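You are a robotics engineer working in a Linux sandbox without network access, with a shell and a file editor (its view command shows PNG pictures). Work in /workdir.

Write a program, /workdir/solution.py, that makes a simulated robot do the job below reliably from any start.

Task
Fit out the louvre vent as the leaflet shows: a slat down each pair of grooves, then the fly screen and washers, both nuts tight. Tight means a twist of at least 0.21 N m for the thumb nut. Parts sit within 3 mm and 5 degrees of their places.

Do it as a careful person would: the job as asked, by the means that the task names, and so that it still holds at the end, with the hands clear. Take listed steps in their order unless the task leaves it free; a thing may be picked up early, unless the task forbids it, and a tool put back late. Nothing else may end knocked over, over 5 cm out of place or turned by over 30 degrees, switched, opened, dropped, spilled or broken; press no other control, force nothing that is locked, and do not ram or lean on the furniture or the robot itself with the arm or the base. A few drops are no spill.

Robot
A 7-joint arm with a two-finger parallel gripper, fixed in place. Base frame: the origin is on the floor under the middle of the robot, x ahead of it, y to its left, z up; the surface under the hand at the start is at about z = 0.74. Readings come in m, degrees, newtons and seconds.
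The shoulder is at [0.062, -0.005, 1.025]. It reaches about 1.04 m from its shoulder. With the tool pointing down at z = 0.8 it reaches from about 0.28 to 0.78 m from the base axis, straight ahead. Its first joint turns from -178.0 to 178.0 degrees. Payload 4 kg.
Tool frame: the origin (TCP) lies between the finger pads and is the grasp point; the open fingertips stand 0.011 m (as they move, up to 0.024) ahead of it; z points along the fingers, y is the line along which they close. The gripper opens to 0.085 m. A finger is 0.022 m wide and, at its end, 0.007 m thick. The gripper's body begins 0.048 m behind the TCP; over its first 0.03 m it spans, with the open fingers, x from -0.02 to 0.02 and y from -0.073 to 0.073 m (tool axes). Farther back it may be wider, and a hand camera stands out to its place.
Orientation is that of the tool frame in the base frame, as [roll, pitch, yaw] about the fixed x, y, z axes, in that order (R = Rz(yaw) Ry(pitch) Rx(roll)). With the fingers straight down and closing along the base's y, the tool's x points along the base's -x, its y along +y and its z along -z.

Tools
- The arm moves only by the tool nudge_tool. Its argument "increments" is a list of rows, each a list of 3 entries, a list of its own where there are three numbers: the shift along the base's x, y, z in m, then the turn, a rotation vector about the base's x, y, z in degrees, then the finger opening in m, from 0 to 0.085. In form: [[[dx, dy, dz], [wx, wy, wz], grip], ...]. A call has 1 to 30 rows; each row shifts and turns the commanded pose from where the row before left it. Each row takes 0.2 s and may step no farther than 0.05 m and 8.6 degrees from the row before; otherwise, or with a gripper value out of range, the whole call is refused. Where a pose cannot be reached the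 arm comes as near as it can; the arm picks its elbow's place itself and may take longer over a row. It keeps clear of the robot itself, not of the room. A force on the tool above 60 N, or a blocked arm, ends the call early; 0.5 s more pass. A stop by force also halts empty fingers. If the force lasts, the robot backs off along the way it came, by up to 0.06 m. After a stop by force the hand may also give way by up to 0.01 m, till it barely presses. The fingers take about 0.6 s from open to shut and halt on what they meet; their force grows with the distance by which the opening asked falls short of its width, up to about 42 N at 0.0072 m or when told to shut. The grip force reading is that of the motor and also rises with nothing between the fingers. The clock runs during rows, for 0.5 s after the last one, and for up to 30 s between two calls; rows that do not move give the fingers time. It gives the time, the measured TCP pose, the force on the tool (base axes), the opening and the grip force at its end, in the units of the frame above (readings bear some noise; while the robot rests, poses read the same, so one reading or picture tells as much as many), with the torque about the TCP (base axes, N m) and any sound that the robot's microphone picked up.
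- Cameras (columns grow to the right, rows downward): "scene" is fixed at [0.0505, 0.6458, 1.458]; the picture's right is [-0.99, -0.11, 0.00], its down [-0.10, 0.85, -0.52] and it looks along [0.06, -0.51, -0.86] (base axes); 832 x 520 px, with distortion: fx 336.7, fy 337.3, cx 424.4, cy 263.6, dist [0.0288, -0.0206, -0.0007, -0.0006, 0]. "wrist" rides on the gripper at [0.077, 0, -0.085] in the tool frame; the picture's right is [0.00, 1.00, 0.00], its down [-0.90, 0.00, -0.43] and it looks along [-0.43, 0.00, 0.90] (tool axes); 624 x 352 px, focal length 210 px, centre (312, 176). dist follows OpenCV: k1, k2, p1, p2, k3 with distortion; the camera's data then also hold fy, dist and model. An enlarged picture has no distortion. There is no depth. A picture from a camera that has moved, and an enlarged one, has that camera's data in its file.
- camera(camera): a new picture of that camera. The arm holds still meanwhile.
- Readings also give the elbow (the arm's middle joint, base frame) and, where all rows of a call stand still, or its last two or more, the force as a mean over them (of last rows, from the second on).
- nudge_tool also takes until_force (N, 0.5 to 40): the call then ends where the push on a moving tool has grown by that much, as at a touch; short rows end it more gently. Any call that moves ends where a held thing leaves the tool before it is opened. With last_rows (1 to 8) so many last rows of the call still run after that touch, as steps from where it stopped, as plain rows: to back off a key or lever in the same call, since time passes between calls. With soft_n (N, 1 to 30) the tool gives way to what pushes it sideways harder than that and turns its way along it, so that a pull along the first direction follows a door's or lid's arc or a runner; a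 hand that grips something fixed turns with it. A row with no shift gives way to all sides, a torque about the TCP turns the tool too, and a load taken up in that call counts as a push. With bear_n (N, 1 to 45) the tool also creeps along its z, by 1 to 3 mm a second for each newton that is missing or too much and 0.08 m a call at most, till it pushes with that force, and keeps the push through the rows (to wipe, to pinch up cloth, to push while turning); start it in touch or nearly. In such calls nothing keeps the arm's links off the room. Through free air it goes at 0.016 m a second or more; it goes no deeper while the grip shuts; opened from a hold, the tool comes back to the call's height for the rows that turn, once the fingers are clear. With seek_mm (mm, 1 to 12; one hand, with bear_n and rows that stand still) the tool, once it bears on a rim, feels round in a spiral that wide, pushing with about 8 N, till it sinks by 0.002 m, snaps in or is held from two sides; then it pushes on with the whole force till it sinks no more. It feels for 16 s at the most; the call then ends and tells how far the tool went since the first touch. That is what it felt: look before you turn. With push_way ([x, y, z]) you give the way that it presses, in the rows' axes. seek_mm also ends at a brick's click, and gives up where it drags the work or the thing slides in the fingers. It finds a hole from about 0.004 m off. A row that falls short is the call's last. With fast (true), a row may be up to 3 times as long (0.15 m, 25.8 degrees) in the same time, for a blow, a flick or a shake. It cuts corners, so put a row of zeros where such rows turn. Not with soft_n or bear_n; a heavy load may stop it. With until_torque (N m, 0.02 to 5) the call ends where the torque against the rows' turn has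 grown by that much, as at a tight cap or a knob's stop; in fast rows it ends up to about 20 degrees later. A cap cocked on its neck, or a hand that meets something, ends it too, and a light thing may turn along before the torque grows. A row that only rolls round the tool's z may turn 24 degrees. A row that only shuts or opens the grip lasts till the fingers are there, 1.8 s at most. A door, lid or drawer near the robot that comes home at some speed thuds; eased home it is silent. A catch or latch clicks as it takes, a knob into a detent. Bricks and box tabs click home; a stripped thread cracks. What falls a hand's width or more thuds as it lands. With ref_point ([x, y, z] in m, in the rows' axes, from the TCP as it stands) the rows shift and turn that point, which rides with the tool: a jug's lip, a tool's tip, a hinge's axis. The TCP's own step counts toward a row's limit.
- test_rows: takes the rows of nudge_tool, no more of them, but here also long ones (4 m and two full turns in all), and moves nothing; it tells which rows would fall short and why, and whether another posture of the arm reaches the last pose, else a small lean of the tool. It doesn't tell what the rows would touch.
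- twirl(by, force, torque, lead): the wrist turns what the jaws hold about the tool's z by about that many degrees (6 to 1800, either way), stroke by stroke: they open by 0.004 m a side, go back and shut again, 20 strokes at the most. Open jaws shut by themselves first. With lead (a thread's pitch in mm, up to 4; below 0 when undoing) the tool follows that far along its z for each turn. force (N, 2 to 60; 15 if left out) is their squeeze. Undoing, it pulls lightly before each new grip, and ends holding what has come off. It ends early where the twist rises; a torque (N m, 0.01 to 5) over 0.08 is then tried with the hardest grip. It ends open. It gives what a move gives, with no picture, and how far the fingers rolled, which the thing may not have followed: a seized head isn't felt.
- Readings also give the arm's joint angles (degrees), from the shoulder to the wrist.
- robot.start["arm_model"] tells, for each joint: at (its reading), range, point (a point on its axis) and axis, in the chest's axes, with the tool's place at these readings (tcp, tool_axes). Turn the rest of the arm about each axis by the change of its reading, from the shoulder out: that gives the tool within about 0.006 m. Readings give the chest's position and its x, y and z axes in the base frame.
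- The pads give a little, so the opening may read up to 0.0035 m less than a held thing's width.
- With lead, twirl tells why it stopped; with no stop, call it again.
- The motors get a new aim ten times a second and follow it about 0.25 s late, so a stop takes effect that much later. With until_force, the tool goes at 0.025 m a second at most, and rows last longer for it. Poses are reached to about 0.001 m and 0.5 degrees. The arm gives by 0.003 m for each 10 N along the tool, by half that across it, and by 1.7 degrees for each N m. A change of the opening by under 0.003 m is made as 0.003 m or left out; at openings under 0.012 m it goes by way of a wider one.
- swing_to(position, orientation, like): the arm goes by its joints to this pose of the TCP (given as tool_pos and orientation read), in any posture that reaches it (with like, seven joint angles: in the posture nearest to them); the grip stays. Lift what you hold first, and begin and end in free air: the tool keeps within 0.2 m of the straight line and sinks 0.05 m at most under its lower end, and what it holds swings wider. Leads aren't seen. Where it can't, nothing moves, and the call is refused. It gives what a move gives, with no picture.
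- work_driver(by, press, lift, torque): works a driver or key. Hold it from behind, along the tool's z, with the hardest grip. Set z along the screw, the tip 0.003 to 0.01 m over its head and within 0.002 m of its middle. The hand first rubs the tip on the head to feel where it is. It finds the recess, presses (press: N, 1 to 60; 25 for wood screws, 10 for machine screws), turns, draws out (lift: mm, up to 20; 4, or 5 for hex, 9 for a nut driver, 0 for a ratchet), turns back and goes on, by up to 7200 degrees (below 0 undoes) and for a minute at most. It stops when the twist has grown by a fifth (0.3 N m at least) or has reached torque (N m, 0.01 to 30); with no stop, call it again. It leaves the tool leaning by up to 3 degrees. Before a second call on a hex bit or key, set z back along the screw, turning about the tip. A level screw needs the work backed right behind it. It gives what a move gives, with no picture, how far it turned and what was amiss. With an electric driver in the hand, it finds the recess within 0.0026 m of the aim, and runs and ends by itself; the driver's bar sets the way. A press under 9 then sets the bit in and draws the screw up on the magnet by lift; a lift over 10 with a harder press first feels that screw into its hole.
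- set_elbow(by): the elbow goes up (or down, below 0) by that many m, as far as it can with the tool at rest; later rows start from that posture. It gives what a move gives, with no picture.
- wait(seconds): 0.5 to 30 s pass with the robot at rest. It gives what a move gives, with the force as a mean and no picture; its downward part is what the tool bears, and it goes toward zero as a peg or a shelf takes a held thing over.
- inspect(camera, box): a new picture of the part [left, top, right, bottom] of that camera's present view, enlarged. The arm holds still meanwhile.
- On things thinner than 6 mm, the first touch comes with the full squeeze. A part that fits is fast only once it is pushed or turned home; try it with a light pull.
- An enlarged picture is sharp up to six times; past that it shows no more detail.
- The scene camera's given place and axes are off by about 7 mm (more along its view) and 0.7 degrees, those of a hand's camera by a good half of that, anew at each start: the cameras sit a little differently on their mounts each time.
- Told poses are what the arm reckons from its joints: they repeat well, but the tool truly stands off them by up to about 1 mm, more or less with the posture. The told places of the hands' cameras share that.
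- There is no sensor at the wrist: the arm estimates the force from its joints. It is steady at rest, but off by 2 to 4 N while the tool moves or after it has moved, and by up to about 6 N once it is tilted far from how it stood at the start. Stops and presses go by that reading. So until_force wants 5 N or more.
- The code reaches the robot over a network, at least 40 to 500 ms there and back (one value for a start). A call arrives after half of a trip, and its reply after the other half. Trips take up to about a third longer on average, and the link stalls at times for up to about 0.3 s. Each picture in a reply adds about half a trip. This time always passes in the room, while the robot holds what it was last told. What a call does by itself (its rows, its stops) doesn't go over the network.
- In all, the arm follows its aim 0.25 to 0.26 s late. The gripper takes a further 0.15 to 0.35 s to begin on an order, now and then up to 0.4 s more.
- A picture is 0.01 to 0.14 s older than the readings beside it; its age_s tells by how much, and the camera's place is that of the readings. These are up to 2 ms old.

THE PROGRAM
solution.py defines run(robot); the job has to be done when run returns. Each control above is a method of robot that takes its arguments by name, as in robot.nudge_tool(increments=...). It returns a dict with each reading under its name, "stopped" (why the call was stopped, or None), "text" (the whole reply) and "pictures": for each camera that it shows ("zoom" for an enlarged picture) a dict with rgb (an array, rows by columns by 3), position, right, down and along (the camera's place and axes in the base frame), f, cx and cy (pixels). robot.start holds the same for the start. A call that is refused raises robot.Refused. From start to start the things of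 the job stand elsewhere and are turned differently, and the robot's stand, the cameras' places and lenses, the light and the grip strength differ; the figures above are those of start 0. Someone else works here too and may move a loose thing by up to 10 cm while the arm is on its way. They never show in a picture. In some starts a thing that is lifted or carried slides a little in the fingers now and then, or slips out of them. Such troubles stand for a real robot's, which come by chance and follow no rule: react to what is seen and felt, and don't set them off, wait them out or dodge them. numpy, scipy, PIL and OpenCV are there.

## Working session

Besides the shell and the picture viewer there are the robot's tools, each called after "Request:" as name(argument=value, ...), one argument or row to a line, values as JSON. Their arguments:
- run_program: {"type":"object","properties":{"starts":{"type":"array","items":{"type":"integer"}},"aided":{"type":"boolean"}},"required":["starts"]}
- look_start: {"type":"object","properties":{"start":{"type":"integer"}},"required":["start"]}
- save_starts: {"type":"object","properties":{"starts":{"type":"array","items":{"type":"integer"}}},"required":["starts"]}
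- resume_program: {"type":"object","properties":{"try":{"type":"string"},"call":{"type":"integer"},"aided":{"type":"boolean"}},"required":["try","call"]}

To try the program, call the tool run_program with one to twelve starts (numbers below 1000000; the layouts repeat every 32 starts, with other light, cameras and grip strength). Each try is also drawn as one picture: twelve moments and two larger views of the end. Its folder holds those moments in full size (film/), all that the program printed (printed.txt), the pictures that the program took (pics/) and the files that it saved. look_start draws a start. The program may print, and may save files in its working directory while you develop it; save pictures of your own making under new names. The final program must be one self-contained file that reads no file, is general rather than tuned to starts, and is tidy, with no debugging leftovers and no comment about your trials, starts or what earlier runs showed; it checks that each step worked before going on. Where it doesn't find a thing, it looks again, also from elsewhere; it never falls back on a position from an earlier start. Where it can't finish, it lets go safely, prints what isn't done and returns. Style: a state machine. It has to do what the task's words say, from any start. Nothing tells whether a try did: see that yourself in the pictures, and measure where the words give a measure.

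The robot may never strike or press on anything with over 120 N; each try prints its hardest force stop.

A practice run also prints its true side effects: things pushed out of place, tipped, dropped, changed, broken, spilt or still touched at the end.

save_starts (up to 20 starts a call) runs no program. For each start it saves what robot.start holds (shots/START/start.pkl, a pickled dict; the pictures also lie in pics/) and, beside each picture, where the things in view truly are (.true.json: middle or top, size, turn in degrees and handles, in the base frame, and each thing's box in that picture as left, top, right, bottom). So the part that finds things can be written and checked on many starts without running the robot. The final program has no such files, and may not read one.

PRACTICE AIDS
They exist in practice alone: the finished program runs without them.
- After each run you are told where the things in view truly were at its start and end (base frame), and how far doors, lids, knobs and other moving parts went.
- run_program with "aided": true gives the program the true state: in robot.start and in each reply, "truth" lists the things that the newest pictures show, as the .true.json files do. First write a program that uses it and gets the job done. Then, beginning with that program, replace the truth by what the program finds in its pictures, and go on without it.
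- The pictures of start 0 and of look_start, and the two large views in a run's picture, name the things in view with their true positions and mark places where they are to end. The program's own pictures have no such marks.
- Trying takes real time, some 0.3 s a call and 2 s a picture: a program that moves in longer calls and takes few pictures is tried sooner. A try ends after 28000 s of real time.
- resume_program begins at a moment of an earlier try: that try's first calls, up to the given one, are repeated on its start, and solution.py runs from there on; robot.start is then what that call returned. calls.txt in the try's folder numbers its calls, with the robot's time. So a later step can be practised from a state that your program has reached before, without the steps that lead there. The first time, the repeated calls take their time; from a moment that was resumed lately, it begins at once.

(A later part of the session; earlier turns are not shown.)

```bash
cd /workdir && ls && wc -l src/*.py && cat src/60_job.py
```

```text
build.py
collect.py
ds.py
geo0.py
held.py
k0_-0.5.npy
k0_0.npy
kin0.py
kin1.py
lay.py
layouts.py
lib0.py
m1.py
m2.py
m3.py
m_scene0.png
m_scene1.png
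m_scene2.png
m_scene3.png
m_wrist0.png
m_wrist1.png
m_wrist2.png
m_wrist3.png
mont.py
mounts.pkl
pics
rec.py
replay.py
runs
shim.py
shots
slides.py
solution.py
src
src_011
start0
summ.py
t0.py
t1.py
t10.py
t11.py
t12.py
t13.py
t14.py
t15.py
t16.py
t17.py
t18.py
t2.py
t3.py
t4.py
t5.py
t6.py
t7.py
t8.py
t9.py
v1.png
v2.png
v3.png
   39 src/00_head.py
  134 src/10_arm.py
   35 src/15_hand.py
  198 src/20_see.py
   73 src/25_things.py
   54 src/30_bench.py
  202 src/40_move.py
  105 src/50_plan.py
  633 src/60_job.py
 1473 total
# ---------------------------------------------------------------- the job

LOOK_GAP = 0.02
SAFE_HEIGHT = 0.10                             # over the table; nothing of the kit stands taller
SEARCH_PATTERN = np.array([[0, 0]] + [along_bearing(a)[:2] for a in (0, 180, 60, 240, 120, 300)])
TRIES = 8                                      # setbacks in a row before the job is given up


def redness(rgb):
    return np.log(rgb + 8) @ [1.0, -2.0, 1.0]


def slid(pose):
    """Where a held thing may be, if it has slid down in the fingers."""
    return [pose.shifted(-drop * UP) for drop in (0, 0.003, 0.006, 0.009)]


class Job:
    """The state machine. Each state is a method that returns the next state, or raises a Setback."""

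    def __init__(self, robot):
        self.arm = Arm(robot)
        self.bench = self.arm.bench
        self.calibrated = False
        self.vent = self.leaflet = self.screen = None
        self.slats = {}                        # those that stand in the rack: name -> pose
        self.rings = {}                        # washers and nuts that lie about: name -> (kind, pose)
        self.grooves_filled = [False] * len(GROOVE_U)
        self.screen_on = False
        self.washers_on, self.nuts_on, self.nuts_tight = [False] * 2, [False] * 2, [False] * 2
        self.fitting = None                    # the state that fits the thing in the hand
        self.taken_at = None                   # the tool's pose where that thing was picked up
        self.setbacks = 0

    def undone(self):
        steps = {f"slat {i + 1}": done for i, done in enumerate(self.grooves_filled)}
        steps["fly screen"] = self.screen_on
        for i, side in enumerate(("left", "right")):
            steps.update({f"{side} washer": self.washers_on[i], f"{side} nut": self.nuts_on[i],
                          f"tightening the {side} nut": self.nuts_tight[i]})
        return [step for step, done in steps.items() if not done]

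    def choose_step(self):
        if self.arm.load:
            return self.fitting
        if not all(self.grooves_filled):
            return self.take_slat if self.slats else self.find_slats
        if not self.screen_on:
            return self.take_screen if self.screen else self.find_screen
        if not all(self.washers_on + self.nuts_on) and self.nuts_on == self.nuts_tight:
            self.kind = NUT if all(self.washers_on) else WASHER
            return self.take_ring if any(kind is self.kind for kind, _ in self.rings.values()) else self.find_rings
        return self.finish if all(self.nuts_tight) else self.tighten_nut

    def step_done(self):
        self.setbacks = 0
        self.set_vent(self.vent)
        return self.choose_step

    def picked_up(self, fitting, lift):
        self.fitting, self.taken_at = fitting, self.arm.pose
        if not self.arm.step(lift, stride=0.015, until_force=20):
            raise Setback("the part did not come up")
        return fitting

    # -- setbacks and the end

    def after_setback(self, trouble):
        print("setback:", trouble)
        note("SETBACK", str(trouble))  #dev
        self.setbacks += 1
        return self.recover if self.setbacks <= TRIES else self.give_up

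    def back_off(self):
        arm = self.arm
        if not arm.load and arm.grip < arm.gap - 0.001:
            arm.jaws(min(arm.gap + 0.01, 0.085))
        arm.step(0.03 * (arm.held.R[:, 2] if arm.load else UP))
        arm.step(UP * max(0.0, self.bench.table + SAFE_HEIGHT + 0.06 - arm.pose.p[2]), stride=0.02)

    def recover(self):
        """Backs off, and forgets where things were: they may have been moved or dropped."""
        self.back_off()
        self.slats, self.screen, self.rings = {}, None, {}
        return self.find_vent if self.calibrated else self.survey

    def give_up(self):
        """Sets down what is held where it was picked up."""
        arm = self.arm
        try:
            self.back_off()
            if arm.load:
                arm.travel(self.taken_at.shifted(SAFE_HEIGHT * UP), self.taken_at)
                arm.move(self.taken_at, until_force=8)
                arm.release(arm.gap + 0.008)
                self.back_off()
        except (Setback, arm.robot.Refused) as trouble:
            print("setback:", trouble)
        print("not done:", ", ".join(self.undone()))

    def finish(self):
        self.back_off()
        self.arm.look_at(self.vent.p, 0.3, self.vent.yaw)  #dev
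        print("done: six slats, the fly screen and both washers are in place, and both nuts are tight")

    # -- finding the vent

    def set_vent(self, pose):
        self.vent = pose
        self.bench.put("vent", pose, VENT_BODY)
        if self.screen_on:
            self.bench.put("screen", pose.shifted(SCREEN_THICK * UP), SCREEN_BODY)
        for stud in (0, 1):
            if self.washers_on[stud]:
                kind = NUT if self.nuts_on[stud] else WASHER
                self.bench.put(f"stud {stud}", on_stud(pose, stud, kind.rest), kind.body)

    def spot_vent(self, view, near, reach, yaws):
        """The vent's pose, one way round or the other, if its rim shows near a place."""
        for _, pose in search([view], VENT_RIM if self.screen_on else VENT, near, reach, yaws, count=3):
            fit = Fit([view], VENT_RIM, pose, (10, 10, 0.5 if self.calibrated else 10, 0, 0, 4), 10)
            if fit.support > 0.6 and fit.count > 100 and abs(fit.pose.p[2] - near[2]) < 0.03:
                return fit.pose
        return None

    def survey(self):
        arm = self.arm
        arm.grip = LOOK_GAP
        arm.step(UP * max(0.0, TABLE_Z + 0.38 - arm.pose.p[2]), stride=0.03)
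        for azimuth in (10, -35, 55, -80, 100):
            spot = np.r_[arm.kin.shoulder[:2], TABLE_Z + VENT_HEIGHT] + 0.42 * along_bearing(azimuth)
            self.overviews = [arm.look_at(spot, 0.42, azimuth + 90)]
            vent = self.spot_vent(self.overviews[0], spot, 0.4, range(-90, 90, 2))
            if vent:
                self.set_vent(Pose.flat(*vent.p, azimuth + wrap(vent.yaw - azimuth, 180)))
                return self.calibrate
        raise Setback("the vent is not to be seen")

    def find_vent(self):
        arm = self.arm
        for distance, turned in ((0.36, 0), (0.42, 60), (0.42, -60)):
            arm.look_at(self.vent.p, distance, self.vent.yaw + turned)
            view = self.look_past_load()
            vent = self.spot_vent(view, self.vent.p, 0.16, self.vent.yaw + np.arange(-50, 51, 2))
            if vent:
                self.set_vent(vent)
                self.find_leaflet([view])
                return self.choose_step if arm.load or self.screen_on else self.check_slats
        raise Setback("the vent is not to be seen")

    def find_leaflet(self, views):
        behind = self.vent.out([0.25, 0, -VENT_HEIGHT])
        found = search(views, LEAFLET, behind, 0.2, self.vent.yaw + np.arange(-30, 31, 2), count=3)
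        fit = found and best_fit(views, LEAFLET, [pose for _, pose in found], LEVEL, 8)
        if fit and fit.support > (0.7 if self.calibrated else 0.4):
            self.leaflet = fit.pose
            self.bench.put("leaflet", fit.pose, LEAFLET_BODY)

    def calibrate(self):
        """Views of the vent from several sides tell how the camera sits on the hand."""
        arm, views = self.arm, self.overviews
        views.append(arm.look_at(self.vent.out([0.08, 0, 0]), 0.42, self.vent.yaw))
        self.find_leaflet(views[-1:])
        outward = arm.kin.azimuth(self.vent.p)
        for heading, tilt, aside in [(-80, 30, 0), (-80, 5, 0), (-45, -15, 0), (-30, 0, -0.16), (0, -20, 0),
                                     (0, 25, 0), (30, 0, 0.16), (45, -15, 0), (80, 10, 0)]:
            pose = arm.view_from(self.vent.out([0, aside, 0]), 0.28, outward + heading, tilt)
            if arm.can_stand(pose):
                arm.travel(pose)
                views.append(arm.look())
        fit = Fit(views, VENT_RIM, self.vent, (10, 10, 10, 0, 0, 4), 14, arm.mount)
        fit = Fit(views, VENT, self.facing_top(views, fit), (10, 10, 10, 0, 0, 4), 3, fit.mount)
        note("mount", fit.mount, "vent", fit.pose.p, fit.pose.yaw, len(views))  #dev
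        if fit.support < 0.8 or len(views) < 5:
            raise Setback("the views of the vent do not agree")
        arm.mount = fit.mount
        for view in views:
            view.camera = view.told.adjusted(arm.mount)
        self.bench.table = fit.pose.p[2] - VENT_HEIGHT
        self.set_vent(fit.pose)
        self.find_leaflet(views)
        self.calibrated = True
        return self.step_done

    @staticmethod
    def facing_top(views, fit):
        """Of the vent's two ways round, the one whose grooves fall on the dark lines in its walls."""
        grooves = np.array([in_groove(Pose([0, 0, 0]), groove, side, depth).out([VENT_INNER[1], 0, -SLAT_WIDE])
                            for groove in range(len(GROOVE_U)) for side in (1, -1) for depth in (0.02, 0.03, 0.04)])

        def brightness(vent):
            shades = []
            for view in views:
                view.camera = view.told.adjusted(fit.mount)
                rgb, seen = view.colours(vent.out(grooves))
                facing = (vent.into(view.camera.p)[1] - grooves[:, 1]) * -np.sign(grooves[:, 1]) > 0.08
                shades += list(rgb[seen & facing].mean(1) / view.level)
            note("groove shade", np.mean(shades))  #dev
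            return np.mean(shades)

        return min((fit.pose * Pose.flat(0, 0, 0, yaw) for yaw in (0, 180)), key=brightness)

    def look_past_load(self):
        arm = self.arm
        through_mesh = arm.load and arm.load[1] is SCREEN_BOX
        view = arm.look(blur=1.6 if through_mesh else 0.7)
        for box in SCREEN_BARS if through_mesh else [arm.load[1]] if arm.load else []:
            view.cover(arm.held.out(corners(box, 0.002)))
        return view

    def measure_vent(self, view=None):
        """Measures the vent anew from where the hand is, as the arm's reckoning varies with its posture."""
        view = view or self.look_past_load()
        if self.screen_on:
            view.cover(self.vent.shifted(SCREEN_THICK * UP).out(corners(SCREEN_BOX * [0.97, 0.97, 1])))
        fit = Fit([view], VENT_RIM if self.screen_on else VENT, self.vent, (3, 3, 0.5, 0, 0, 1), 4)
        if fit.support < 0.6 or fit.doubt[:2].max() > 0.5:
            raise Setback("the vent is not where it was")
        self.set_vent(fit.pose)

    def hide_known(self, view):
        """Leaves the vent and the leaflet with its pictures out of a search."""
        view.cover(self.vent.out(corners([[-VENT_OUTER[0], -VENT_OUTER[1], -VENT_HEIGHT], [*VENT_OUTER, 0]])))
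        if self.leaflet:
            points = self.bench.bodies["leaflet"]
            view.cover(points[view.depth(points) > 0.02])
        return view

    # -- slats

    def find_slats(self):
        arm, height = self.arm, self.bench.table + SLAT_RACKED
        plane = plan_grid(self.vent.p, height - 0.015, 0.6, 0.005)
        red = np.zeros(plane.shape[:2], np.float32)
        for view in self.overviews:
            rgb, seen = self.hide_known(view).colours(plane)
            red += seen * (redness(rgb) > 0.3)
        near = cv2.GaussianBlur(red, (0, 0), 16)
        middle = plane.reshape(-1, 3)[near.argmax()] + 0.015 * UP
        view = self.hide_known(arm.look_at(middle, 0.34, self.vent.yaw - 90))
        self.bench.remove("slat")
        for _, pose in search([view], SLAT, middle, 0.25, np.arange(-90, 90, 1.5), 0.002, count=40):
            if all(abs(slat.into(pose.p)[1]) > 0.02 for slat in self.slats.values()):
                fit = Fit([view], SLAT, pose, LEVEL, 2)
                rgb, seen = view.colours(fit.pose.out(grid((-0.09, 0, 0), (0.09, 0, 0))))
                if fit.support > 0.8 and seen.any() and np.median(redness(rgb[seen])) > 0.15:
                    name = f"slat {len(self.slats)}"
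                    self.slats[name] = fit.pose
                    self.bench.put(name, fit.pose, grid(*SLAT_BOX))
        note("slats", len(self.slats), [s.p for s in self.slats.values()])  #dev
        if not self.slats:
            raise Setback("no slat stands in the rack")
        return self.choose_step

    def take_slat(self):
        arm = self.arm
        plan = self.plan = SlatPlan(arm, self.vent, self.grooves_filled.index(False), self.slats)
        note("plan", plan.groove, plan.name, plan.side, plan.depth, plan.dev)  #dev
        over = (plan.slat * plan.take).shifted(0.05 * UP)
        ahead = SLAT_HALF - plan.take.out(CAMERA.p)[0] - 0.17 * max(0.0, plan.grip.R[0, 2] - 0.55)
        places = [over.shifted(share * ahead * plan.slat.R[:, 0]) for share in (1, 0.6, 0.3, 0)]
        arm.travel(next(pose for pose in places if pose is places[-1] or arm.kin.posture(pose, over)[1] > 6), over)
        arm.jaws(SLAT_OPENING)
        wide = arm.look()
        found = search([wide], SLAT, plan.slat.p, 0.02, plan.slat.yaw + np.arange(-3, 3.1, 0.5), 0.0015)
        fit = found and Fit([wide], SLAT, found[0][1], LEVEL, 2.5)
        if not fit or fit.support < 0.7:
            raise Setback("the slat is not where it was")
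        views = [wide, arm.zoom(fit.pose.out(SLAT_END))]
        fit = Fit(views, SLAT, fit.pose, LEVEL, 2)
        if fit.support < 0.7 or fit.doubt[0] > 0.2:
            raise Setback("the slat is not where it was")
        slat, take = fit.pose, fit.pose * plan.take
        arm.move(take.shifted(0.03 * UP), stride=0.02)
        if not (arm.move(take, until_force=8) and arm.settle(take, 0.0005)):
            raise Setback("the fingers met something over the slat")
        last = [arm.look(), arm.zoom(slat.out(SLAT_END))]
        if Fit(last, SLAT, slat, (1, 1, 0, 0, 0, 0.5), 2).support < 0.7:
            raise Setback("the slat is not where it was")
        self.grip_slat(Fit(views + last, SLAT, slat, (2, 2, 0.7, 0, 0, 1), 1.5).pose)
        self.bench.remove(plan.name)
        del self.slats[plan.name]
        self.along, self.regrips = 0.0, 0
        return self.picked_up(self.insert_slat, SLAT_LIFT * arm.held.R[:, 2])

    def grip_slat(self, slat):
        """Shuts the fingers on a slat that stands level between them at a known height."""
        arm = self.arm
        arm.jaws(0.0)
        if not 0.003 < arm.gap < 0.009:
            raise Setback("the fingers did not close on the slat")
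< truncated lines 362-400 >
...5 * UP)
                return self.square_slat
        away = hand(-0.012)
        arm.release(SLAT_RELEASE)
        arm.move(away)
        arm.step(0.03 * UP)
        return self.check_slats

    def square_slat(self):
        """A slat that has shifted in the fingers is stood on the vent's top face and taken anew."""
        arm, plan = self.arm, self.plan

        def hand(height):
            return self.vent * Pose.flat(u, 0, SLAT_WIDE + height, 90 * plan.side) * plan.grip

        self.regrips += 1
        if self.regrips % 5 == 0:
            raise Setback("the slat does not enter its grooves")
        u = SLAT_STAND * np.sign(GROOVE_U[plan.groove] + 0.05)
        arm.travel(hand(0.045), hand(0))
        self.measure_vent()
        arm.move(hand(0.015), until_force=15)
        arm.move(hand(0), stride=0.003, until_force=15)
        arm.release(SLAT_RELEASE)
        if not (arm.move(hand(0), until_force=10) and arm.settle(hand(0), 0.0005)):
            raise Setback("the fingers met something over the slat")
        self.grip_slat(hand(0) * plan.grip.inverse())
        arm.step(0.04 * UP)
        return self.insert_slat

    def check_slats(self):
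        """Sees how high a slat stands in each pair of grooves."""
        arm = self.arm
        self.measure_vent(arm.look_at(self.vent.p, 0.3, self.vent.yaw + 90 * np.sign(wrap(arm.pose.yaw - self.vent.yaw))))
        view = arm.zoom(self.vent.p, 1.8)
        heights = [self.slat_height(view, groove) for groove in range(len(GROOVE_U))]
        note("heights", [h and h * 1e3 for h in heights])  #dev
        filled = [height is not None and height < 0.0025 for height in heights]
        gained, self.grooves_filled = sum(filled) > sum(self.grooves_filled), filled
        self.proud = [(groove, height) for groove, height in enumerate(heights) if height and not filled[groove]]
        return self.press_slat if self.proud else self.step_done if gained else self.choose_step

    def slat_height(self, view, groove):
        """How far the higher end of the slat in a pair of grooves is from home, or None without a slat."""
        home = in_groove(self.vent, groove, 1, SLAT_SEATED)
        for rise in np.arange(0, 0.036, 0.005):
            fit = Fit([view], SLAT_BROW, home * Pose(rise * UP), (0, 0.2, 4, 0, 2, 0), 2)
            rgb, seen = view.colours(fit.pose.out(grid((-0.09, 0, 0), (0.09, 0, 0))))
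            if fit.support > 0.8 and fit.count > 20 and np.percentile(redness(rgb[seen]), 10) > 0.12:
                return home.into(fit.pose.out([SLAT_END, -SLAT_END]))[:, 2].max()
        return None

    def press_slat(self):
        """Pushes a slat that has stuck on down its grooves, with the shut fingers."""
        arm, (groove, height) = self.arm, self.proud[0]
        home = in_groove(self.vent, groove, 1, SLAT_SEATED)
        axes = hand_axes(self.vent.yaw + 90 * np.sign(wrap(arm.pose.yaw - self.vent.yaw)))
        above, down = (Pose(home.out(rise * UP) + fingertip(0) * UP, axes) for rise in (height + 0.015, 0))
        arm.jaws(0.0)
        arm.travel(above.shifted(0.03 * UP), down)
        arm.move(above, until_force=10)
        arm.move(down, stride=0.004, until_force=12)
        arm.step(0.05 * UP)
        raise Setback("a slat had to be pressed home")

    # -- the screen

    def find_screen(self):
        arm = self.arm
        middle = self.vent.out([0, 0, SCREEN_THICK - VENT_HEIGHT])
        view = self.hide_known(arm.look_at(self.vent.out([0, -0.2, 0]), 0.45))
        for _, pose in search([view], SCREEN, middle, 0.65, range(-90, 90, 2), count=2):
            fit = Fit([view], SCREEN, pose, LEVEL, 6)
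            if fit.support > 0.55:
                self.screen = fit.pose
                self.bench.put("screen", fit.pose, SCREEN_BODY)
                return self.choose_step
        raise Setback("the screen is not to be seen")

    def take_screen(self):
        arm = self.arm
        ways = []
        for flip, lean in itertools.product((0, 180), (0, 10, 20)):
            screen = self.screen * Pose.flat(0, 0, 0, flip)
            axes = hand_axes(0, lean)
            grip = Pose([0, 0, 0.002 + 0.011 * abs(axes[2, 0]) - fingertip(0) * axes[2, 2]], axes)
            slack = arm.kin.posture((screen * grip).shifted(0.11 * UP), screen * grip)[1]
            ways.append((min(slack, 25) - 0.5 * lean - 0.02 * abs(wrap(screen.yaw - self.vent.yaw)), screen, grip))
        _, screen, grip = max(ways, key=lambda way: way[0])
        arm.travel((screen * grip).shifted(0.09 * UP), screen * grip)
        arm.jaws(0.04)
        fit = Fit([arm.look()], SCREEN + SCREEN_HOLES, screen, LEVEL, 6)
        if fit.support < 0.55:
            raise Setback("the screen is not where it was")
        take = fit.pose * grip
        arm.move(take.shifted(0.03 * UP))
        if not (arm.move(take, until_force=8) and arm.settle(take, 0.0005)):
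            raise Setback("the fingers met something over the screen")
        fit = Fit([arm.look()], SCREEN + SCREEN_HOLES, fit.pose, LEVEL, 3)
        if fit.support < 0.55:
            raise Setback("the screen is not where it was")
        arm.jaws(0.0)
        if not 0.010 < arm.gap < 0.017:
            raise Setback("the fingers did not close on the handle")
        arm.hold(fit.pose, SCREEN_BOX)
        self.bench.remove("screen")
        self.screen = None
        return self.picked_up(self.fit_screen, 0.11 * UP)

    def screen_in_hand(self):
        arm, outline = self.arm, SCREEN + SCREEN_HOLES
        wide = arm.look()
        fit = best_fit([wide], outline, slid(arm.held), (2, 0.7, 3, 0.5, 3, 0.5), 4)
        views = [wide] + [arm.zoom(fit.pose.out([0, v, 0])) for v in STUD_V]
        fit = Fit(views, outline, fit.pose, (2, 1, 2, 1, 2, 1), 1.5)
        if fit.support < 0.7:
            raise Setback("the screen is not in the hand")
        note("screen moved", (arm.held.inverse() * fit.pose).p * 1e3, rotvec((arm.held.inverse() * fit.pose).R))  #dev
        arm.hold(fit.pose)

    def fit_screen(self):
        arm = self.arm

        def hand(height, off=(0, 0)):
            return arm.carrying(self.vent * Pose([*off, height + SCREEN_THICK]))

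        arm.travel(hand(STUD_HEIGHT + 0.04), hand(0))
        for off in SEARCH_PATTERN * 0.002:
            self.screen_in_hand()
            self.measure_vent()
            arm.move(hand(STUD_HEIGHT + 0.005, off), until_force=10)
            arm.settle(hand(STUD_HEIGHT + 0.005, off))
            arm.move(hand(STUD_HEIGHT - 0.01, off), stride=0.004, until_force=7)
            note("enter", off, (self.vent.inverse() * arm.held).p * 1e3, arm.force)  #dev
            if self.vent.into(arm.held.p)[2] - SCREEN_THICK < STUD_HEIGHT - 0.007:
                break
            arm.move(hand(STUD_HEIGHT + 0.03, off))
        else:
            raise Setback("the screen does not go over the studs")
        arm.move(hand(-0.001, off), until_force=8)
        note("down", (self.vent.inverse() * arm.held).p * 1e3, arm.force)  #dev
        arm.release(0.03)
        arm.step(0.08 * UP)
        return self.check_screen

    def check_screen(self):
        place = self.vent.shifted(SCREEN_THICK * UP)
        fit = Fit([self.arm.look()], SCREEN, place, (2, 2, 4, 2, 2, 1), 4)
        edges = corners(SCREEN_BOX)
        if fit.support < 0.6 or abs(fit.pose.out(edges) - place.out(edges)).max() > 0.003:
            raise Setback("the screen does not lie flat on the vent")
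        self.screen_on = True
        return self.step_done

    # -- washers and nuts

    def find_rings(self):
        arm = self.arm
        missing = self.washers_on.count(False) + self.nuts_on.count(False)
        self.rings = {}
        self.bench.remove("ring")
        for u, v in [(0.17, -0.08), (0.15, -0.33), (-0.02, -0.3), (0.17, 0.15), (0.3, -0.35), (0, 0.3), (-0.1, -0.5)]:
            if len(self.rings) >= missing:
                break
            spot = self.vent.out([u, v, -VENT_HEIGHT])
            wide = self.hide_known(arm.look_at(spot, 0.36))
            for kind in (NUT, WASHER):
                for score, pose in search([wide], kind.disc, spot + kind.height * UP, 0.25, cell=0.002, count=4):
                    if score < 0.5 or any(np.linalg.norm(pose.p - ring.p) < 0.02 for _, ring in self.rings.values()):
                        continue
                    fit = best_fit([arm.zoom(pose.p)], kind.outline, kind.turns(pose), (5, 5, 0, 0, 0, kind.pitch // 10 * 3), 6)
                    note("ring", kind.name, score, fit.support, fit.pose.p)  #dev
                    if fit.support > 0.65 and fit.count > 40:
                        name = f"ring {len(self.rings)}"
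                        self.rings[name] = (kind, fit.pose)
                        self.bench.put(name, fit.pose, kind.body)
        if not any(kind is self.kind for kind, _ in self.rings.values()):
            raise Setback(f"no {self.kind.name} is to be seen")
        return self.choose_step

    def take_ring(self):
        arm, kind = self.arm, self.kind
        self.stud = (self.nuts_on if kind is NUT else self.washers_on).index(False)
        name, ring = next((name, ring) for name, (other, ring) in self.rings.items() if other is kind)
        ring, grip, self.heading = plan_ring(arm, self.vent, kind, name, ring, self.stud)
        note("plan", kind.name, ring.yaw, grip.p, self.heading)  #dev
        arm.travel((ring * grip).shifted(0.09 * UP), ring * grip)
        arm.jaws(kind.opening)
        for rise, reach in ((0.02, 6), (0, 3), (None, 3)):
            fit = Fit([arm.zoom(ring.p, 5)], kind.outline, ring, (4, 4, 0.5, 0, 0, kind.pitch // 10), reach)
            if fit.support < 0.6:
                raise Setback(f"the {kind.name} is not where it was")
            ring = fit.pose
            if rise is not None and not arm.move((ring * grip).shifted(rise * UP), until_force=8):
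                raise Setback(f"the fingers met something over the {kind.name}")
            if rise == 0:
                arm.settle(ring * grip, 0.0005)
        arm.jaws(kind.squeeze)
        note("gripped", arm.gap)  #dev
        if abs(arm.gap - 2 * kind.radius) > 0.0035:
            raise Setback(f"the fingers did not close on the {kind.name}")
        arm.hold(ring, kind.box)
        self.bench.remove(name)
        del self.rings[name]
        self.ring_in_hand()
        return self.picked_up(self.fit_ring, 0.09 * UP)

    def ring_in_hand(self):
        arm, kind = self.arm, self.kind
        fit = best_fit([arm.zoom(arm.held.p, 5)], kind.outline, slid(arm.held), (1, 1, 2, 0, 4, kind.pitch // 10), 2)
        if fit.support < 0.6:
            raise Setback(f"the {kind.name} does not show in the hand")
        note("ring moved", (arm.held.inverse() * fit.pose).p * 1e3, rotvec((arm.held.inverse() * fit.pose).R), fit.support)  #dev
        arm.hold(fit.pose)

    def measure_stud(self, stud):
        self.measure_vent()
        tip = on_stud(self.vent, stud, STUD_HEIGHT)
        fit = Fit([self.arm.zoom(tip.p)], STUD_TIP, tip, (1.5, 1.5, 0, 0, 0, 0), 1.2)
        if fit.support > 0.7 and fit.count > 30:
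            self.set_vent(self.vent.shifted(fit.pose.p - tip.p))

    def fit_ring(self):
        arm, kind, stud = self.arm, self.kind, self.stud
        tip = STUD_HEIGHT + kind.height

        def hand(height, off=(0, 0)):
            return arm.carrying(on_stud(self.vent, stud, height, self.heading) * Pose([*off, 0]))

        arm.travel(hand(tip + 0.035), hand(kind.rest))
        for off in SEARCH_PATTERN * 0.0012:
            self.ring_in_hand()
            self.measure_stud(stud)
            arm.move(hand(tip + 0.003, off), until_force=10)
            arm.settle(hand(tip + 0.003, off), point=arm.load[0].p)
            arm.move(hand(tip - 0.007, off), stride=0.003, until_force=6)
            note("enter", off, (on_stud(self.vent, stud, tip, self.heading).inverse() * arm.held).p * 1e3, arm.force)  #dev
            if self.vent.into(arm.held.p)[2] < tip - 0.005:
                break
            arm.move(hand(tip + 0.035, off))
        else:
            raise Setback(f"the {kind.name} does not go onto its stud")
        arm.move(hand(kind.rest, off), until_force=6)
        note("down", (on_stud(self.vent, stud, kind.rest, self.heading).inverse() * arm.held).p * 1e3, arm.force)  #dev
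        self.placed = arm.held
        arm.release(kind.opening)
        arm.step(0.04 * UP)
        return self.check_ring

    def ring_height(self, kind, stud, expected):
        """How high over the vent the top of a ring is that sits on a stud, or None if it does not."""
        place = on_stud(self.vent, stud, expected, self.arm.pose.yaw)
        starts = [pose.shifted(rise * UP) for pose in kind.turns(place) for rise in (0, 0.004, -0.004)]
        fit = best_fit([self.arm.zoom(place.p)], kind.outline, starts, (0.7, 0.7, 4, 0, 2, kind.pitch // 10 * 3), 3)
        note("ring height", kind.name, place.into(fit.pose.p) * 1e3, fit.support)  #dev
        on_axis = fit.support > 0.6 and np.linalg.norm(place.into(fit.pose.p)[:2]) < 0.003
        return self.vent.into(fit.pose.p)[2] if on_axis else None

    def check_ring(self):
        kind = self.kind
        height = self.ring_height(kind, self.stud, kind.rest)
        if height is None:
            raise Setback(f"the {kind.name} is not on its stud")
        (self.nuts_on if kind is NUT else self.washers_on)[self.stud] = True
        self.nut_height = height
        return self.step_done

    def tighten_nut(self):
        arm = self.arm
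        stud = next(i for i in (0, 1) if self.nuts_on[i] and not self.nuts_tight[i])

        def hand(height):
            return on_stud(self.vent, stud, height, self.vent.yaw - 90 * np.sign(STUD_V[stud])) * ring_grip(NUT, 0)

        arm.travel(hand(NUT.rest + 0.045), hand(NUT_HOME))
        arm.jaws(NUT.opening)
        if not (arm.move(hand(self.nut_height), until_force=8) and arm.settle(hand(self.nut_height))):
            raise Setback("the fingers met something over the nut")
        for _ in range(5):
            arm.read(arm.robot.twirl(by=1800, lead=1.0, torque=NUT_TORQUE))
            note("twirl", hand(NUT_HOME).into(arm.pose.p) * 1e3)  #dev
            if arm.stopped:
                break
        tight = "torque asked" in (arm.stopped or "")
        arm.jaws(NUT.opening)
        arm.step(0.04 * UP)
        self.nut_height = self.ring_height(NUT, stud, NUT_HOME + 0.001)
        self.nuts_on[stud] = self.nut_height is not None
        if not (self.nuts_on[stud] and tight and self.nut_height < NUT_HOME + 0.002):
            raise Setback("the nut is not yet down and tight")
        self.nuts_tight[stud] = True
        return self.step_done


def run(robot):
    job = Job(robot)
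    state = job.survey
    while state:
        note("STATE", state.__name__)  #dev
        try:
            state = state()
        except (Setback, robot.Refused) as trouble:
            state = job.after_setback(trouble)
            state = dev_hook(job, state, trouble)  #dev
```

```bash
cd /workdir && cat src/00_head.py src/10_arm.py src/15_hand.py src/20_see.py
```

```text
"""Fit out the louvre vent: six slats, the fly screen, two washers and two thumb nuts.

A state machine does the job. Things are found and measured with the wrist camera, by
fitting their known outlines to the pictures. The vent's own axes are u (toward its TOP
mark), v (to the left of that) and up, from the middle of its top face.
"""

import itertools

import cv2
import numpy as np
from scipy.spatial.transform import Rotation

# ---------------------------------------------------------------- the kit (m, degrees)

TABLE_Z = 0.74

VENT_OUTER = (0.150, 0.130)
VENT_INNER = (0.115, 0.095)
VENT_HEIGHT = 0.055
GROOVE_U = -0.1025 + 0.034 * np.arange(6)      # where each groove crosses the top face
GROOVE_TILT = 35.0
GROOVE_END = 0.103
STUD_V = (0.114, -0.114)
STUD_HEIGHT = 0.030

SLAT_HALF = 0.102
SLAT_THICK = 0.006
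SLAT_WIDE = 0.054
SLAT_RACKED = 0.062                            # its upper edge over the table, in the rack

SCREEN_HALF = 0.125
SCREEN_THICK = 0.008
HANDLE_HALF = (0.030, 0.007)
HANDLE_HEIGHT = 0.022

LEAFLET_HALF = 0.21
LEAFLET_LENGTH = 0.30
LEAFLET_LEAN = 28.0
# ---------------------------------------------------------------- geometry

UP = np.array([0.0, 0.0, 1.0])


def unit(v):
    v = np.asarray(v, float)
    return v / np.linalg.norm(v, axis=-1, keepdims=True)


def turn(axis, degrees):
    return Rotation.from_euler(axis, degrees, degrees=True).as_matrix()


def rotvec(matrix):
    return Rotation.from_matrix(matrix).as_rotvec(degrees=True)


def from_rotvec(degrees):
    return Rotation.from_rotvec(degrees, degrees=True).as_matrix()


def wrap(degrees, period=360.0):
    return (degrees + period / 2) % period - period / 2


def bearing(v):
    return float(np.degrees(np.arctan2(v[1], v[0])))


def along_bearing(degrees):
    return turn("z", degrees)[:, 0]


def hand_axes(heading, lean=0.0):
    """Fingers down, the camera side toward `heading`, the tips leaned that way."""
    return turn("z", heading) @ turn("y", -lean) @ np.diag([1.0, -1.0, -1.0])


class Pose:
    """A place `p` and the axes `R` that stand there."""

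    def __init__(self, p, R=None):
        self.p = np.array(p, float)
        self.R = np.eye(3) if R is None else np.array(R, float)

    @staticmethod
    def flat(x, y, z, yaw):
        return Pose([x, y, z], turn("z", yaw))

    def __mul__(self, other):
        return Pose(self.out(other.p), self.R @ other.R)

    def inverse(self):
        return Pose(-self.p @ self.R, self.R.T)

    def out(self, points):
        return np.asarray(points, float) @ self.R.T + self.p

    def into(self, points):
        return (np.asarray(points, float) - self.p) @ self.R

    def shifted(self, by):
        return Pose(self.p + by, self.R)

    def adjusted(self, x):
        """Shifted by x[:3] (mm) and turned by x[3:6] (degrees) in its own axes."""
        return self * Pose(np.asarray(x[:3]) * 1e-3, from_rotvec(x[3:6]))

    @property
    def yaw(self):
        return bearing(self.R[:, 0])


# ---------------------------------------------------------------- the arm's reach

class Kinematics:
    """The arm as shoulder, elbow and wrist, sized from the robot's own model."""

    TWISTS = np.arange(-90.0, 91.0, 10.0)      # of the third joint, which swings the elbow aside

    def __init__(self, start):
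        model = start["arm_model"]
        points = np.array(model["point"]) + start["chest position"]
        self.shoulder = np.array([points[0, 0], points[0, 1], points[1, 2]])
        self.upper = np.linalg.norm(points[3] - points[1])
        self.fore = np.linalg.norm(points[5] - points[3])
        self.hand = np.linalg.norm(np.array(model["tcp"]) + start["chest position"] - points[5])
        self.limit = np.array(model["range"])[:, 1]

    def azimuth(self, p):
        return bearing(np.asarray(p) - self.shoulder)

    def postures(self, pose):
        """For each twist: the joint angles that reach a pose, and their slack, the degrees left
        to a joint's limit, to a straightened joint or to an elbow that swings low or behind."""
        reach = pose.p - self.hand * pose.R[:, 2] - self.shoulder
        fold = (reach @ reach - self.upper ** 2 - self.fore ** 2) / (2 * self.upper * self.fore)
        bend, twist = np.arccos(np.clip(fold, -1, 1)), np.radians(self.TWISTS)
        aside = -self.fore * np.sin(bend) * np.sin(twist)
        ahead = np.sqrt(np.maximum(reach[:2] @ reach[:2] - aside ** 2, 0))
        pan = np.arctan2(reach[1], reach[0]) - np.arctan2(aside, ahead)
        tilt = np.arctan2(ahead, reach[2]) - np.arctan2(self.fore * np.sin(bend) * np.cos(twist),
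                                                        self.upper + self.fore * np.cos(bend))
        upper = Rotation.from_euler("ZYZ", np.c_[pan, tilt, -twist]).as_matrix()
        M = (upper @ turn("y", np.degrees(bend))).transpose(0, 2, 1) @ (pose.R * [-1, -1, 1])
        q = np.degrees(np.c_[pan, tilt, twist, bend + 0 * twist, -np.arctan2(M[:, 1, 2], M[:, 0, 2]),
                             np.arccos(np.clip(M[:, 2, 2], -1, 1)), -np.arctan2(M[:, 2, 1], -M[:, 2, 0])])
        room = (self.limit - np.abs(q)) * [1, 1, 1, 2, 1, 1, 1]
        elbow = self.upper * upper[:, :, 2]
        return q, np.c_[room, q[:, 3] - 10, q[:, 5], 300 * (elbow[:, ::2] - [-0.1, 0.05]), 300 * ahead - 30].min(1)

    def choices(self, *poses):
        """The postures at the first pose, each with the slack that it keeps through all the poses."""
        every = [self.postures(pose) for pose in poses]
        first = every[0][0]
        return first, np.min([np.where(np.abs(q - first).max(1) > 150, -90.0, slack) for q, slack in every], 0)

    def posture(self, *poses):
        """The best of those postures, and its slack."""
        q, slack = self.choices(*poses)
        best = np.argmax(self.merit(slack))
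        return q[best], slack[best]

    def merit(self, slack):
        return np.minimum(slack, 25) - 0.08 * abs(self.TWISTS)

    def tool(self, q):
        R = turn("ZYZ", [q[0], q[1], -q[2]])
        p = self.shoulder + self.upper * R[:, 2]
        R = R @ turn("y", q[3])
        p = p + self.fore * R[:, 2]
        R = R @ turn("ZYZ", [-q[4], q[5], -q[6]])
        return Pose(p + self.hand * R[:, 2], R @ np.diag([-1.0, -1.0, 1.0]))
# ---------------------------------------------------------------- the hand's shape

CAMERA_LEAN = 25.5                             # with this lean the camera looks straight down
CAMERA = Pose([0.0768, 0.0, -0.0847], turn("y", -CAMERA_LEAN) @ turn("z", 90))


def fingertip(gap):
    """How far the fingertips stand ahead of the TCP."""
    return float(np.interp(gap, [0.025, 0.04, 0.06, 0.085], [0.024, 0.0223, 0.0185, 0.011]))


def finger_boxes(gap):
    """The fingers and their links as boxes (lower and upper corner, tool axes)."""
    tip, inner = fingertip(gap), gap / 2
    left = [[[-0.011, inner, tip - 0.020], [0.011, inner + 0.008, tip]],
            [[-0.011, inner, tip - 0.038], [0.011, inner + 0.013, tip - 0.020]],
            [[-0.014, inner, tip - 0.046], [0.014, inner + 0.024, tip - 0.038]],
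            [[-0.020, inner, tip - 0.058], [0.020, inner + 0.033, tip - 0.046]],
            [[-0.020, 0.0, tip - 0.072], [0.020, min(inner + 0.046, 0.075), tip - 0.058]],
            [[-0.020, 0.0, -0.078], [0.020, 0.064 + 0.12 * gap, -0.048]]]
    return np.vstack([left, np.sort(np.array(left) * [1, -1, 1], 1)])


def hand_boxes(gap):
    """All of the hand up to the wrist: fingers, body, camera and forward arm link."""
    return np.vstack([finger_boxes(gap),
                      [[[-0.038, -0.055, -0.110], [0.038, 0.055, -0.072]],
                       [[-0.055, -0.045, -0.150], [0.045, 0.045, -0.110]],
                       [[0.060, -0.018, -0.118], [0.100, 0.018, -0.078]],
                       [[0.000, -0.047, -0.200], [0.085, 0.047, -0.135]],
                       [[-0.047, -0.047, -0.360], [0.047, 0.047, -0.150]]]])


def corners(box, margin=0.0):
    return np.array(list(itertools.product(*np.transpose(box) + [-margin, margin])))
# ---------------------------------------------------------------- seeing

BRIGHT = (0.6, 0.3, 0.1)
DARK = (-0.2, -0.3, -0.5)
RED = (1.0, -0.9, 0.0)
GREEN = (-0.5, 1.0, -0.3)
YELLOW = (0.9, 0.4, -0.7)
ANY = (0.0, 0.0, 0.0)


class View:
    """A picture of the wrist camera, with what it takes to measure in it."""

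    def __init__(self, picture, mount, gap, blur=0.7):
        axes = np.transpose([picture["right"], picture["down"], picture["along"]])
        self.told = Pose(picture["position"], Rotation.from_matrix(axes).as_matrix())
        self.camera = self.told.adjusted(mount)
        self.tool = self.told * CAMERA.inverse()
        self.f = picture["f"]
        self.centre = np.array([picture["cx"], picture["cy"]]) - 0.5
        self.rgb = cv2.GaussianBlur(np.asarray(picture["rgb"], np.float32), (0, 0), blur)
        self.size = np.array(self.rgb.shape[1::-1])
        self.free = np.zeros(self.rgb.shape[:2], np.float32)
        self.free[3:-3, 3:-3] = 1
        for box in finger_boxes(gap):
            self.cover(self.tool.out(corners(box, 0.002)))
        self.level = 20 + float(np.median(self.rgb[self.free > 0])) if self.free.any() else 100.0

    def cover(self, points):
        """Marks what lies behind a convex thing as not seen."""
        outline = np.clip(self.project(points), -20000, 20000).astype(np.int32)
        cv2.fillConvexPoly(self.free, cv2.convexHull(outline), 0)

    def project(self, points, camera=None):
        seen = (camera or self.camera).into(points)
        return self.f * seen[..., :2] / np.maximum(seen[..., 2:], 0.005) + self.centre

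    def depth(self, points):
        return self.camera.into(points)[..., 2]

    def colours(self, points):
        """The colour at each point, and whether the point is in sight."""
        pixels = self.project(points)
        return sample(self.rgb, pixels), (sample(self.free, pixels) > 0.99) & (self.depth(points) > 0.02)


def sample(image, pixels):
    """An image's values at any array of (column, row) places."""
    flat = np.clip(pixels, -9, 9000).astype(np.float32).reshape(-1, pixels.shape[-2], 2)
    values = cv2.remap(image, flat, None, cv2.INTER_LINEAR)
    return values.reshape(pixels.shape[:-1] + image.shape[2:])


class Outline:
    """Points on a thing's edges. Each has the way along its edge (the thing lies to the left),
    the colour by which the thing stands out there, and the side face that drops (or rises) from it."""

    def __init__(self, points, ways, colour, drop=(0, 0, 0)):
        self.points = np.array(points, float)
        self.ways, self.colour, self.drop = (np.broadcast_to(np.array(a, float), self.points.shape)
                                             for a in (ways, colour, drop))

    def __add__(self, other):
        return Outline(*(np.vstack([getattr(self, a), getattr(other, a)])
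                         for a in ("points", "ways", "colour", "drop")))

    @staticmethod
    def line(a, b, colour, drop=0.0, step=0.004, margin=0.003):
        a, b = (np.r_[p, 0.0][:3] for p in (a, b))
        length = np.linalg.norm(b - a)
        spots = np.linspace(margin, length - margin, max(2, round(length / step)))
        return Outline(a + np.outer(spots, unit(b - a)), unit(b - a), colour, (0, 0, -drop))

    @staticmethod
    def rectangle(half, colour, drop=0.0, centre=(0, 0), hole=False):
        ring = np.array([[-1, -1], [1, -1], [1, 1], [-1, 1]]) * half + centre
        ring = ring[::-1] if hole else ring
        sides = [Outline.line(ring[i - 1], ring[i], colour, drop) for i in range(4)]
        return sum(sides[1:], sides[0])

    @staticmethod
    def circle(radius, colour, drop=0.0, centre=(0, 0, 0), hole=False, sides=48):
        """A circle, or with few sides a polygon that has a side square to the x axis."""
        angles = np.radians(np.arange(48) * 7.5 + 3.75 * (sides < 48))
        facing = np.round(angles * sides / (2 * np.pi)) * 2 * np.pi / sides
        out, normal = (np.c_[np.cos(a), np.sin(a), 0 * a] for a in (angles, facing))
        out *= radius * np.cos(np.pi / sides) / np.cos(angles - facing)[:, None]
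        return Outline(out + centre, np.cross(UP, normal) * (-1 if hole else 1), colour, (0, 0, -drop))


def plan_grid(centre, height, half, cell):
    steps = cell * np.arange(-int(half / cell), int(half / cell) + 1)
    x, y = np.meshgrid(centre[0] + steps, centre[1] + steps)
    return np.dstack([x, y, np.full_like(x, height)])


def search(views, outline, centre, reach, yaws=(0,), cell=0.004, count=1):
    """The best places for an outline that lies level, at the height of `centre` and within reach
    of it: (score up to 1, pose), best first."""
    rim = int(np.linalg.norm(outline.points, axis=1).max() / cell) + 2
    plane = plan_grid(centre, centre[2], reach + rim * cell, cell)
    slopes, seen = np.zeros((2,) + plane.shape[:2], np.float32), np.zeros(plane.shape[:2], np.float32)
    for view in views:
        rgb, visible = view.colours(plane)
        shade = cv2.GaussianBlur(rgb @ np.float32(outline.colour[0]) / view.level, (0, 0), 0.8)
        slope = np.array(np.gradient(shade)[::-1])
        visible = cv2.erode(visible.astype(np.float32), np.ones((5, 5)))
        slopes += visible * slope / (np.hypot(*slope) + 0.03)
        seen += visible
    layers = [*(slopes / np.maximum(seen, 1)), (seen == 0).astype(np.float32)]
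    best, best_yaw = np.zeros(seen.shape), np.zeros(seen.shape)
    for yaw in yaws:
        spots = np.round(outline.points @ turn("z", yaw).T / cell).astype(int) + rim
        weights = (np.cross(UP, outline.ways) @ turn("z", yaw).T + UP) / len(spots)
        sums = []
        for layer, weight in zip(layers, weights.T):
            kernel = np.zeros((2 * rim + 1,) * 2, np.float32)
            np.add.at(kernel, (spots[:, 1], spots[:, 0]), weight)
            sums.append(cv2.filter2D(layer, -1, kernel, borderType=cv2.BORDER_CONSTANT))
        score = (sums[0] + sums[1]) / np.sqrt(np.maximum(1 - sums[2], 0.4))
        best_yaw[score > best] = yaw
        best = np.maximum(best, score)
    best[np.linalg.norm(plane - centre, axis=2) > reach] = 0
    peaks = np.flatnonzero((best == cv2.dilate(best, np.ones((7, 7)))) & (best > 0.1))
    peaks = peaks[np.argsort(-best.flat[peaks])][:count]
    return [(best.flat[i], Pose.flat(*plane.reshape(-1, 3)[i], best_yaw.flat[i])) for i in peaks]


def find_edges(view, camera, outline, pose, reach):
    """Looks across each point of an outline for its edge, up to `reach` mm or a few pixels away.
    Gives the points in sight, those with an edge, the edges' pixels and the ways across them."""
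    points = pose.out(outline.points)
    pixels = view.project(points, camera)
    along = unit(view.project(points + 1e-4 * outline.ways @ pose.R.T, camera) - pixels + 1e-12)
    inward = np.c_[along[:, 1], -along[:, 0]]
    flank = np.sum((pixels - view.project(points + outline.drop @ pose.R.T, camera)) * inward, 1)
    depth = camera.into(points)[:, 2]
    radius = np.clip(reach * 1e-3 * view.f / np.maximum(depth, 0.05), 2.5, 60)[:, None]
    offsets = np.arange(-np.ceil(radius.max()) - 4, np.ceil(radius.max()) + 4.1, 0.5)
    lines = pixels[:, None] + offsets[:, None] * inward[:, None]
    clear = sample(view.free, lines) > 0.99
    rgb = sum(sample(view.rgb, lines + side * along[:, None]) for side in (-1.2, 0, 1.2))
    change = np.gradient(rgb, axis=1) * (4 / 3 / view.level)
    rise = np.einsum("nkc,nc->nk", change, outline.colour)
    either = (flank > 4) | ~outline.colour.any(1)       # a lit side face may outshine the top
    rise[either] = 0.6 * np.linalg.norm(change[either], axis=2)
    trend = np.minimum(np.roll(rise, 6, 1), np.roll(rise, -6, 1))
    rise = (rise - np.maximum(trend, 0)) * clear
    peak = np.argmax(rise * np.exp(-(offsets / radius) ** 2) * (abs(offsets) <= radius), 1)
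    strength = rise[np.arange(len(rise)), peak]
    weight = np.clip(rise - 0.5 * strength[:, None], 0, None) * (abs(offsets - offsets[peak, None]) <= 2)
    offset = (weight @ offsets) / (weight.sum(1) + 1e-9)
    distinct = np.where(outline.drop[:, 2] > 0, flank < -4, (flank < 0.4) | (flank > 4))
    in_sight = distinct & (depth > 0.02) & clear[:, abs(offsets) <= 3].all(1)
    return in_sight, in_sight & (strength > 0.03), pixels + offset[:, None] * inward, inward


class Fit:
    """An outline laid onto pictures. `loose` tells how far the pose may be off (mm, degrees, in
    its own axes). With `mount`, the camera's seat on the hand is fitted too, starting from that.
    `support` is the share of the points in sight that found their edge, `count` their number."""

    MOUNT_LOOSE = np.array([4.0, 4.0, 4.0, 0.5, 0.5, 0.5])

    def __init__(self, views, outline, pose, loose, reach, mount=None):
        loose = np.r_[loose, self.MOUNT_LOOSE * (mount is not None)]
        free = np.flatnonzero(loose)
        x = np.r_[np.zeros(6), np.zeros(6) if mount is None else mount]

        def cameras(x):
            return [view.camera if mount is None else view.told.adjusted(x[6:]) for view in views]

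        def misses(x):
            points = pose.adjusted(x).out(outline.points)
            return np.concatenate([np.sum((view.project(points, camera) - edge) * inward, 1)[found]
                                   for view, camera, (_, found, edge, inward) in zip(views, cameras(x), edges)])

        scale = max(view.f / max(view.depth(pose.p), 0.1) for view in views) * 1e-3
        for span in reach * np.array([1, 0.7, 0.45, 0.25, 0.12, 0.06]):
            edges = [find_edges(view, camera, outline, pose.adjusted(x), span)
                     for view, camera in zip(views, cameras(x))]
            for _ in range(4):
                miss = misses(x)
                slope = np.array([misses(x + 0.01 * np.eye(12)[i]) - miss for i in free]).T * 100 * loose[free]
                weight = 1 / (1 + (miss / max(0.4, span * scale / 4)) ** 2)
                known = slope.T @ (slope * weight[:, None]) + np.eye(len(free))
                x[free] -= loose[free] * np.linalg.solve(known, slope.T @ (weight * miss) + x[free] / loose[free])
        self.pose, self.mount = pose.adjusted(x), x[6:]
        self.count = int(np.sum(abs(misses(x)) < max(1.0, 0.25 * scale)))
        self.support = self.count / max(1, sum(in_sight.sum() for in_sight, *_ in edges))
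        self.doubt = np.zeros(12)
        self.doubt[free] = loose[free] * np.sqrt(np.diag(np.linalg.inv(known)))
        note("fit", x[:6], "sup", self.support, self.count, "doubt", self.doubt[:6], fit=(views, outline, self.pose))  #dev


def best_fit(views, outline, poses, loose, reach):
    """The fit that finds most edges, of those begun at several poses."""
    return max((Fit(views, outline, pose, loose, reach) for pose in poses), key=lambda fit: fit.count)
```

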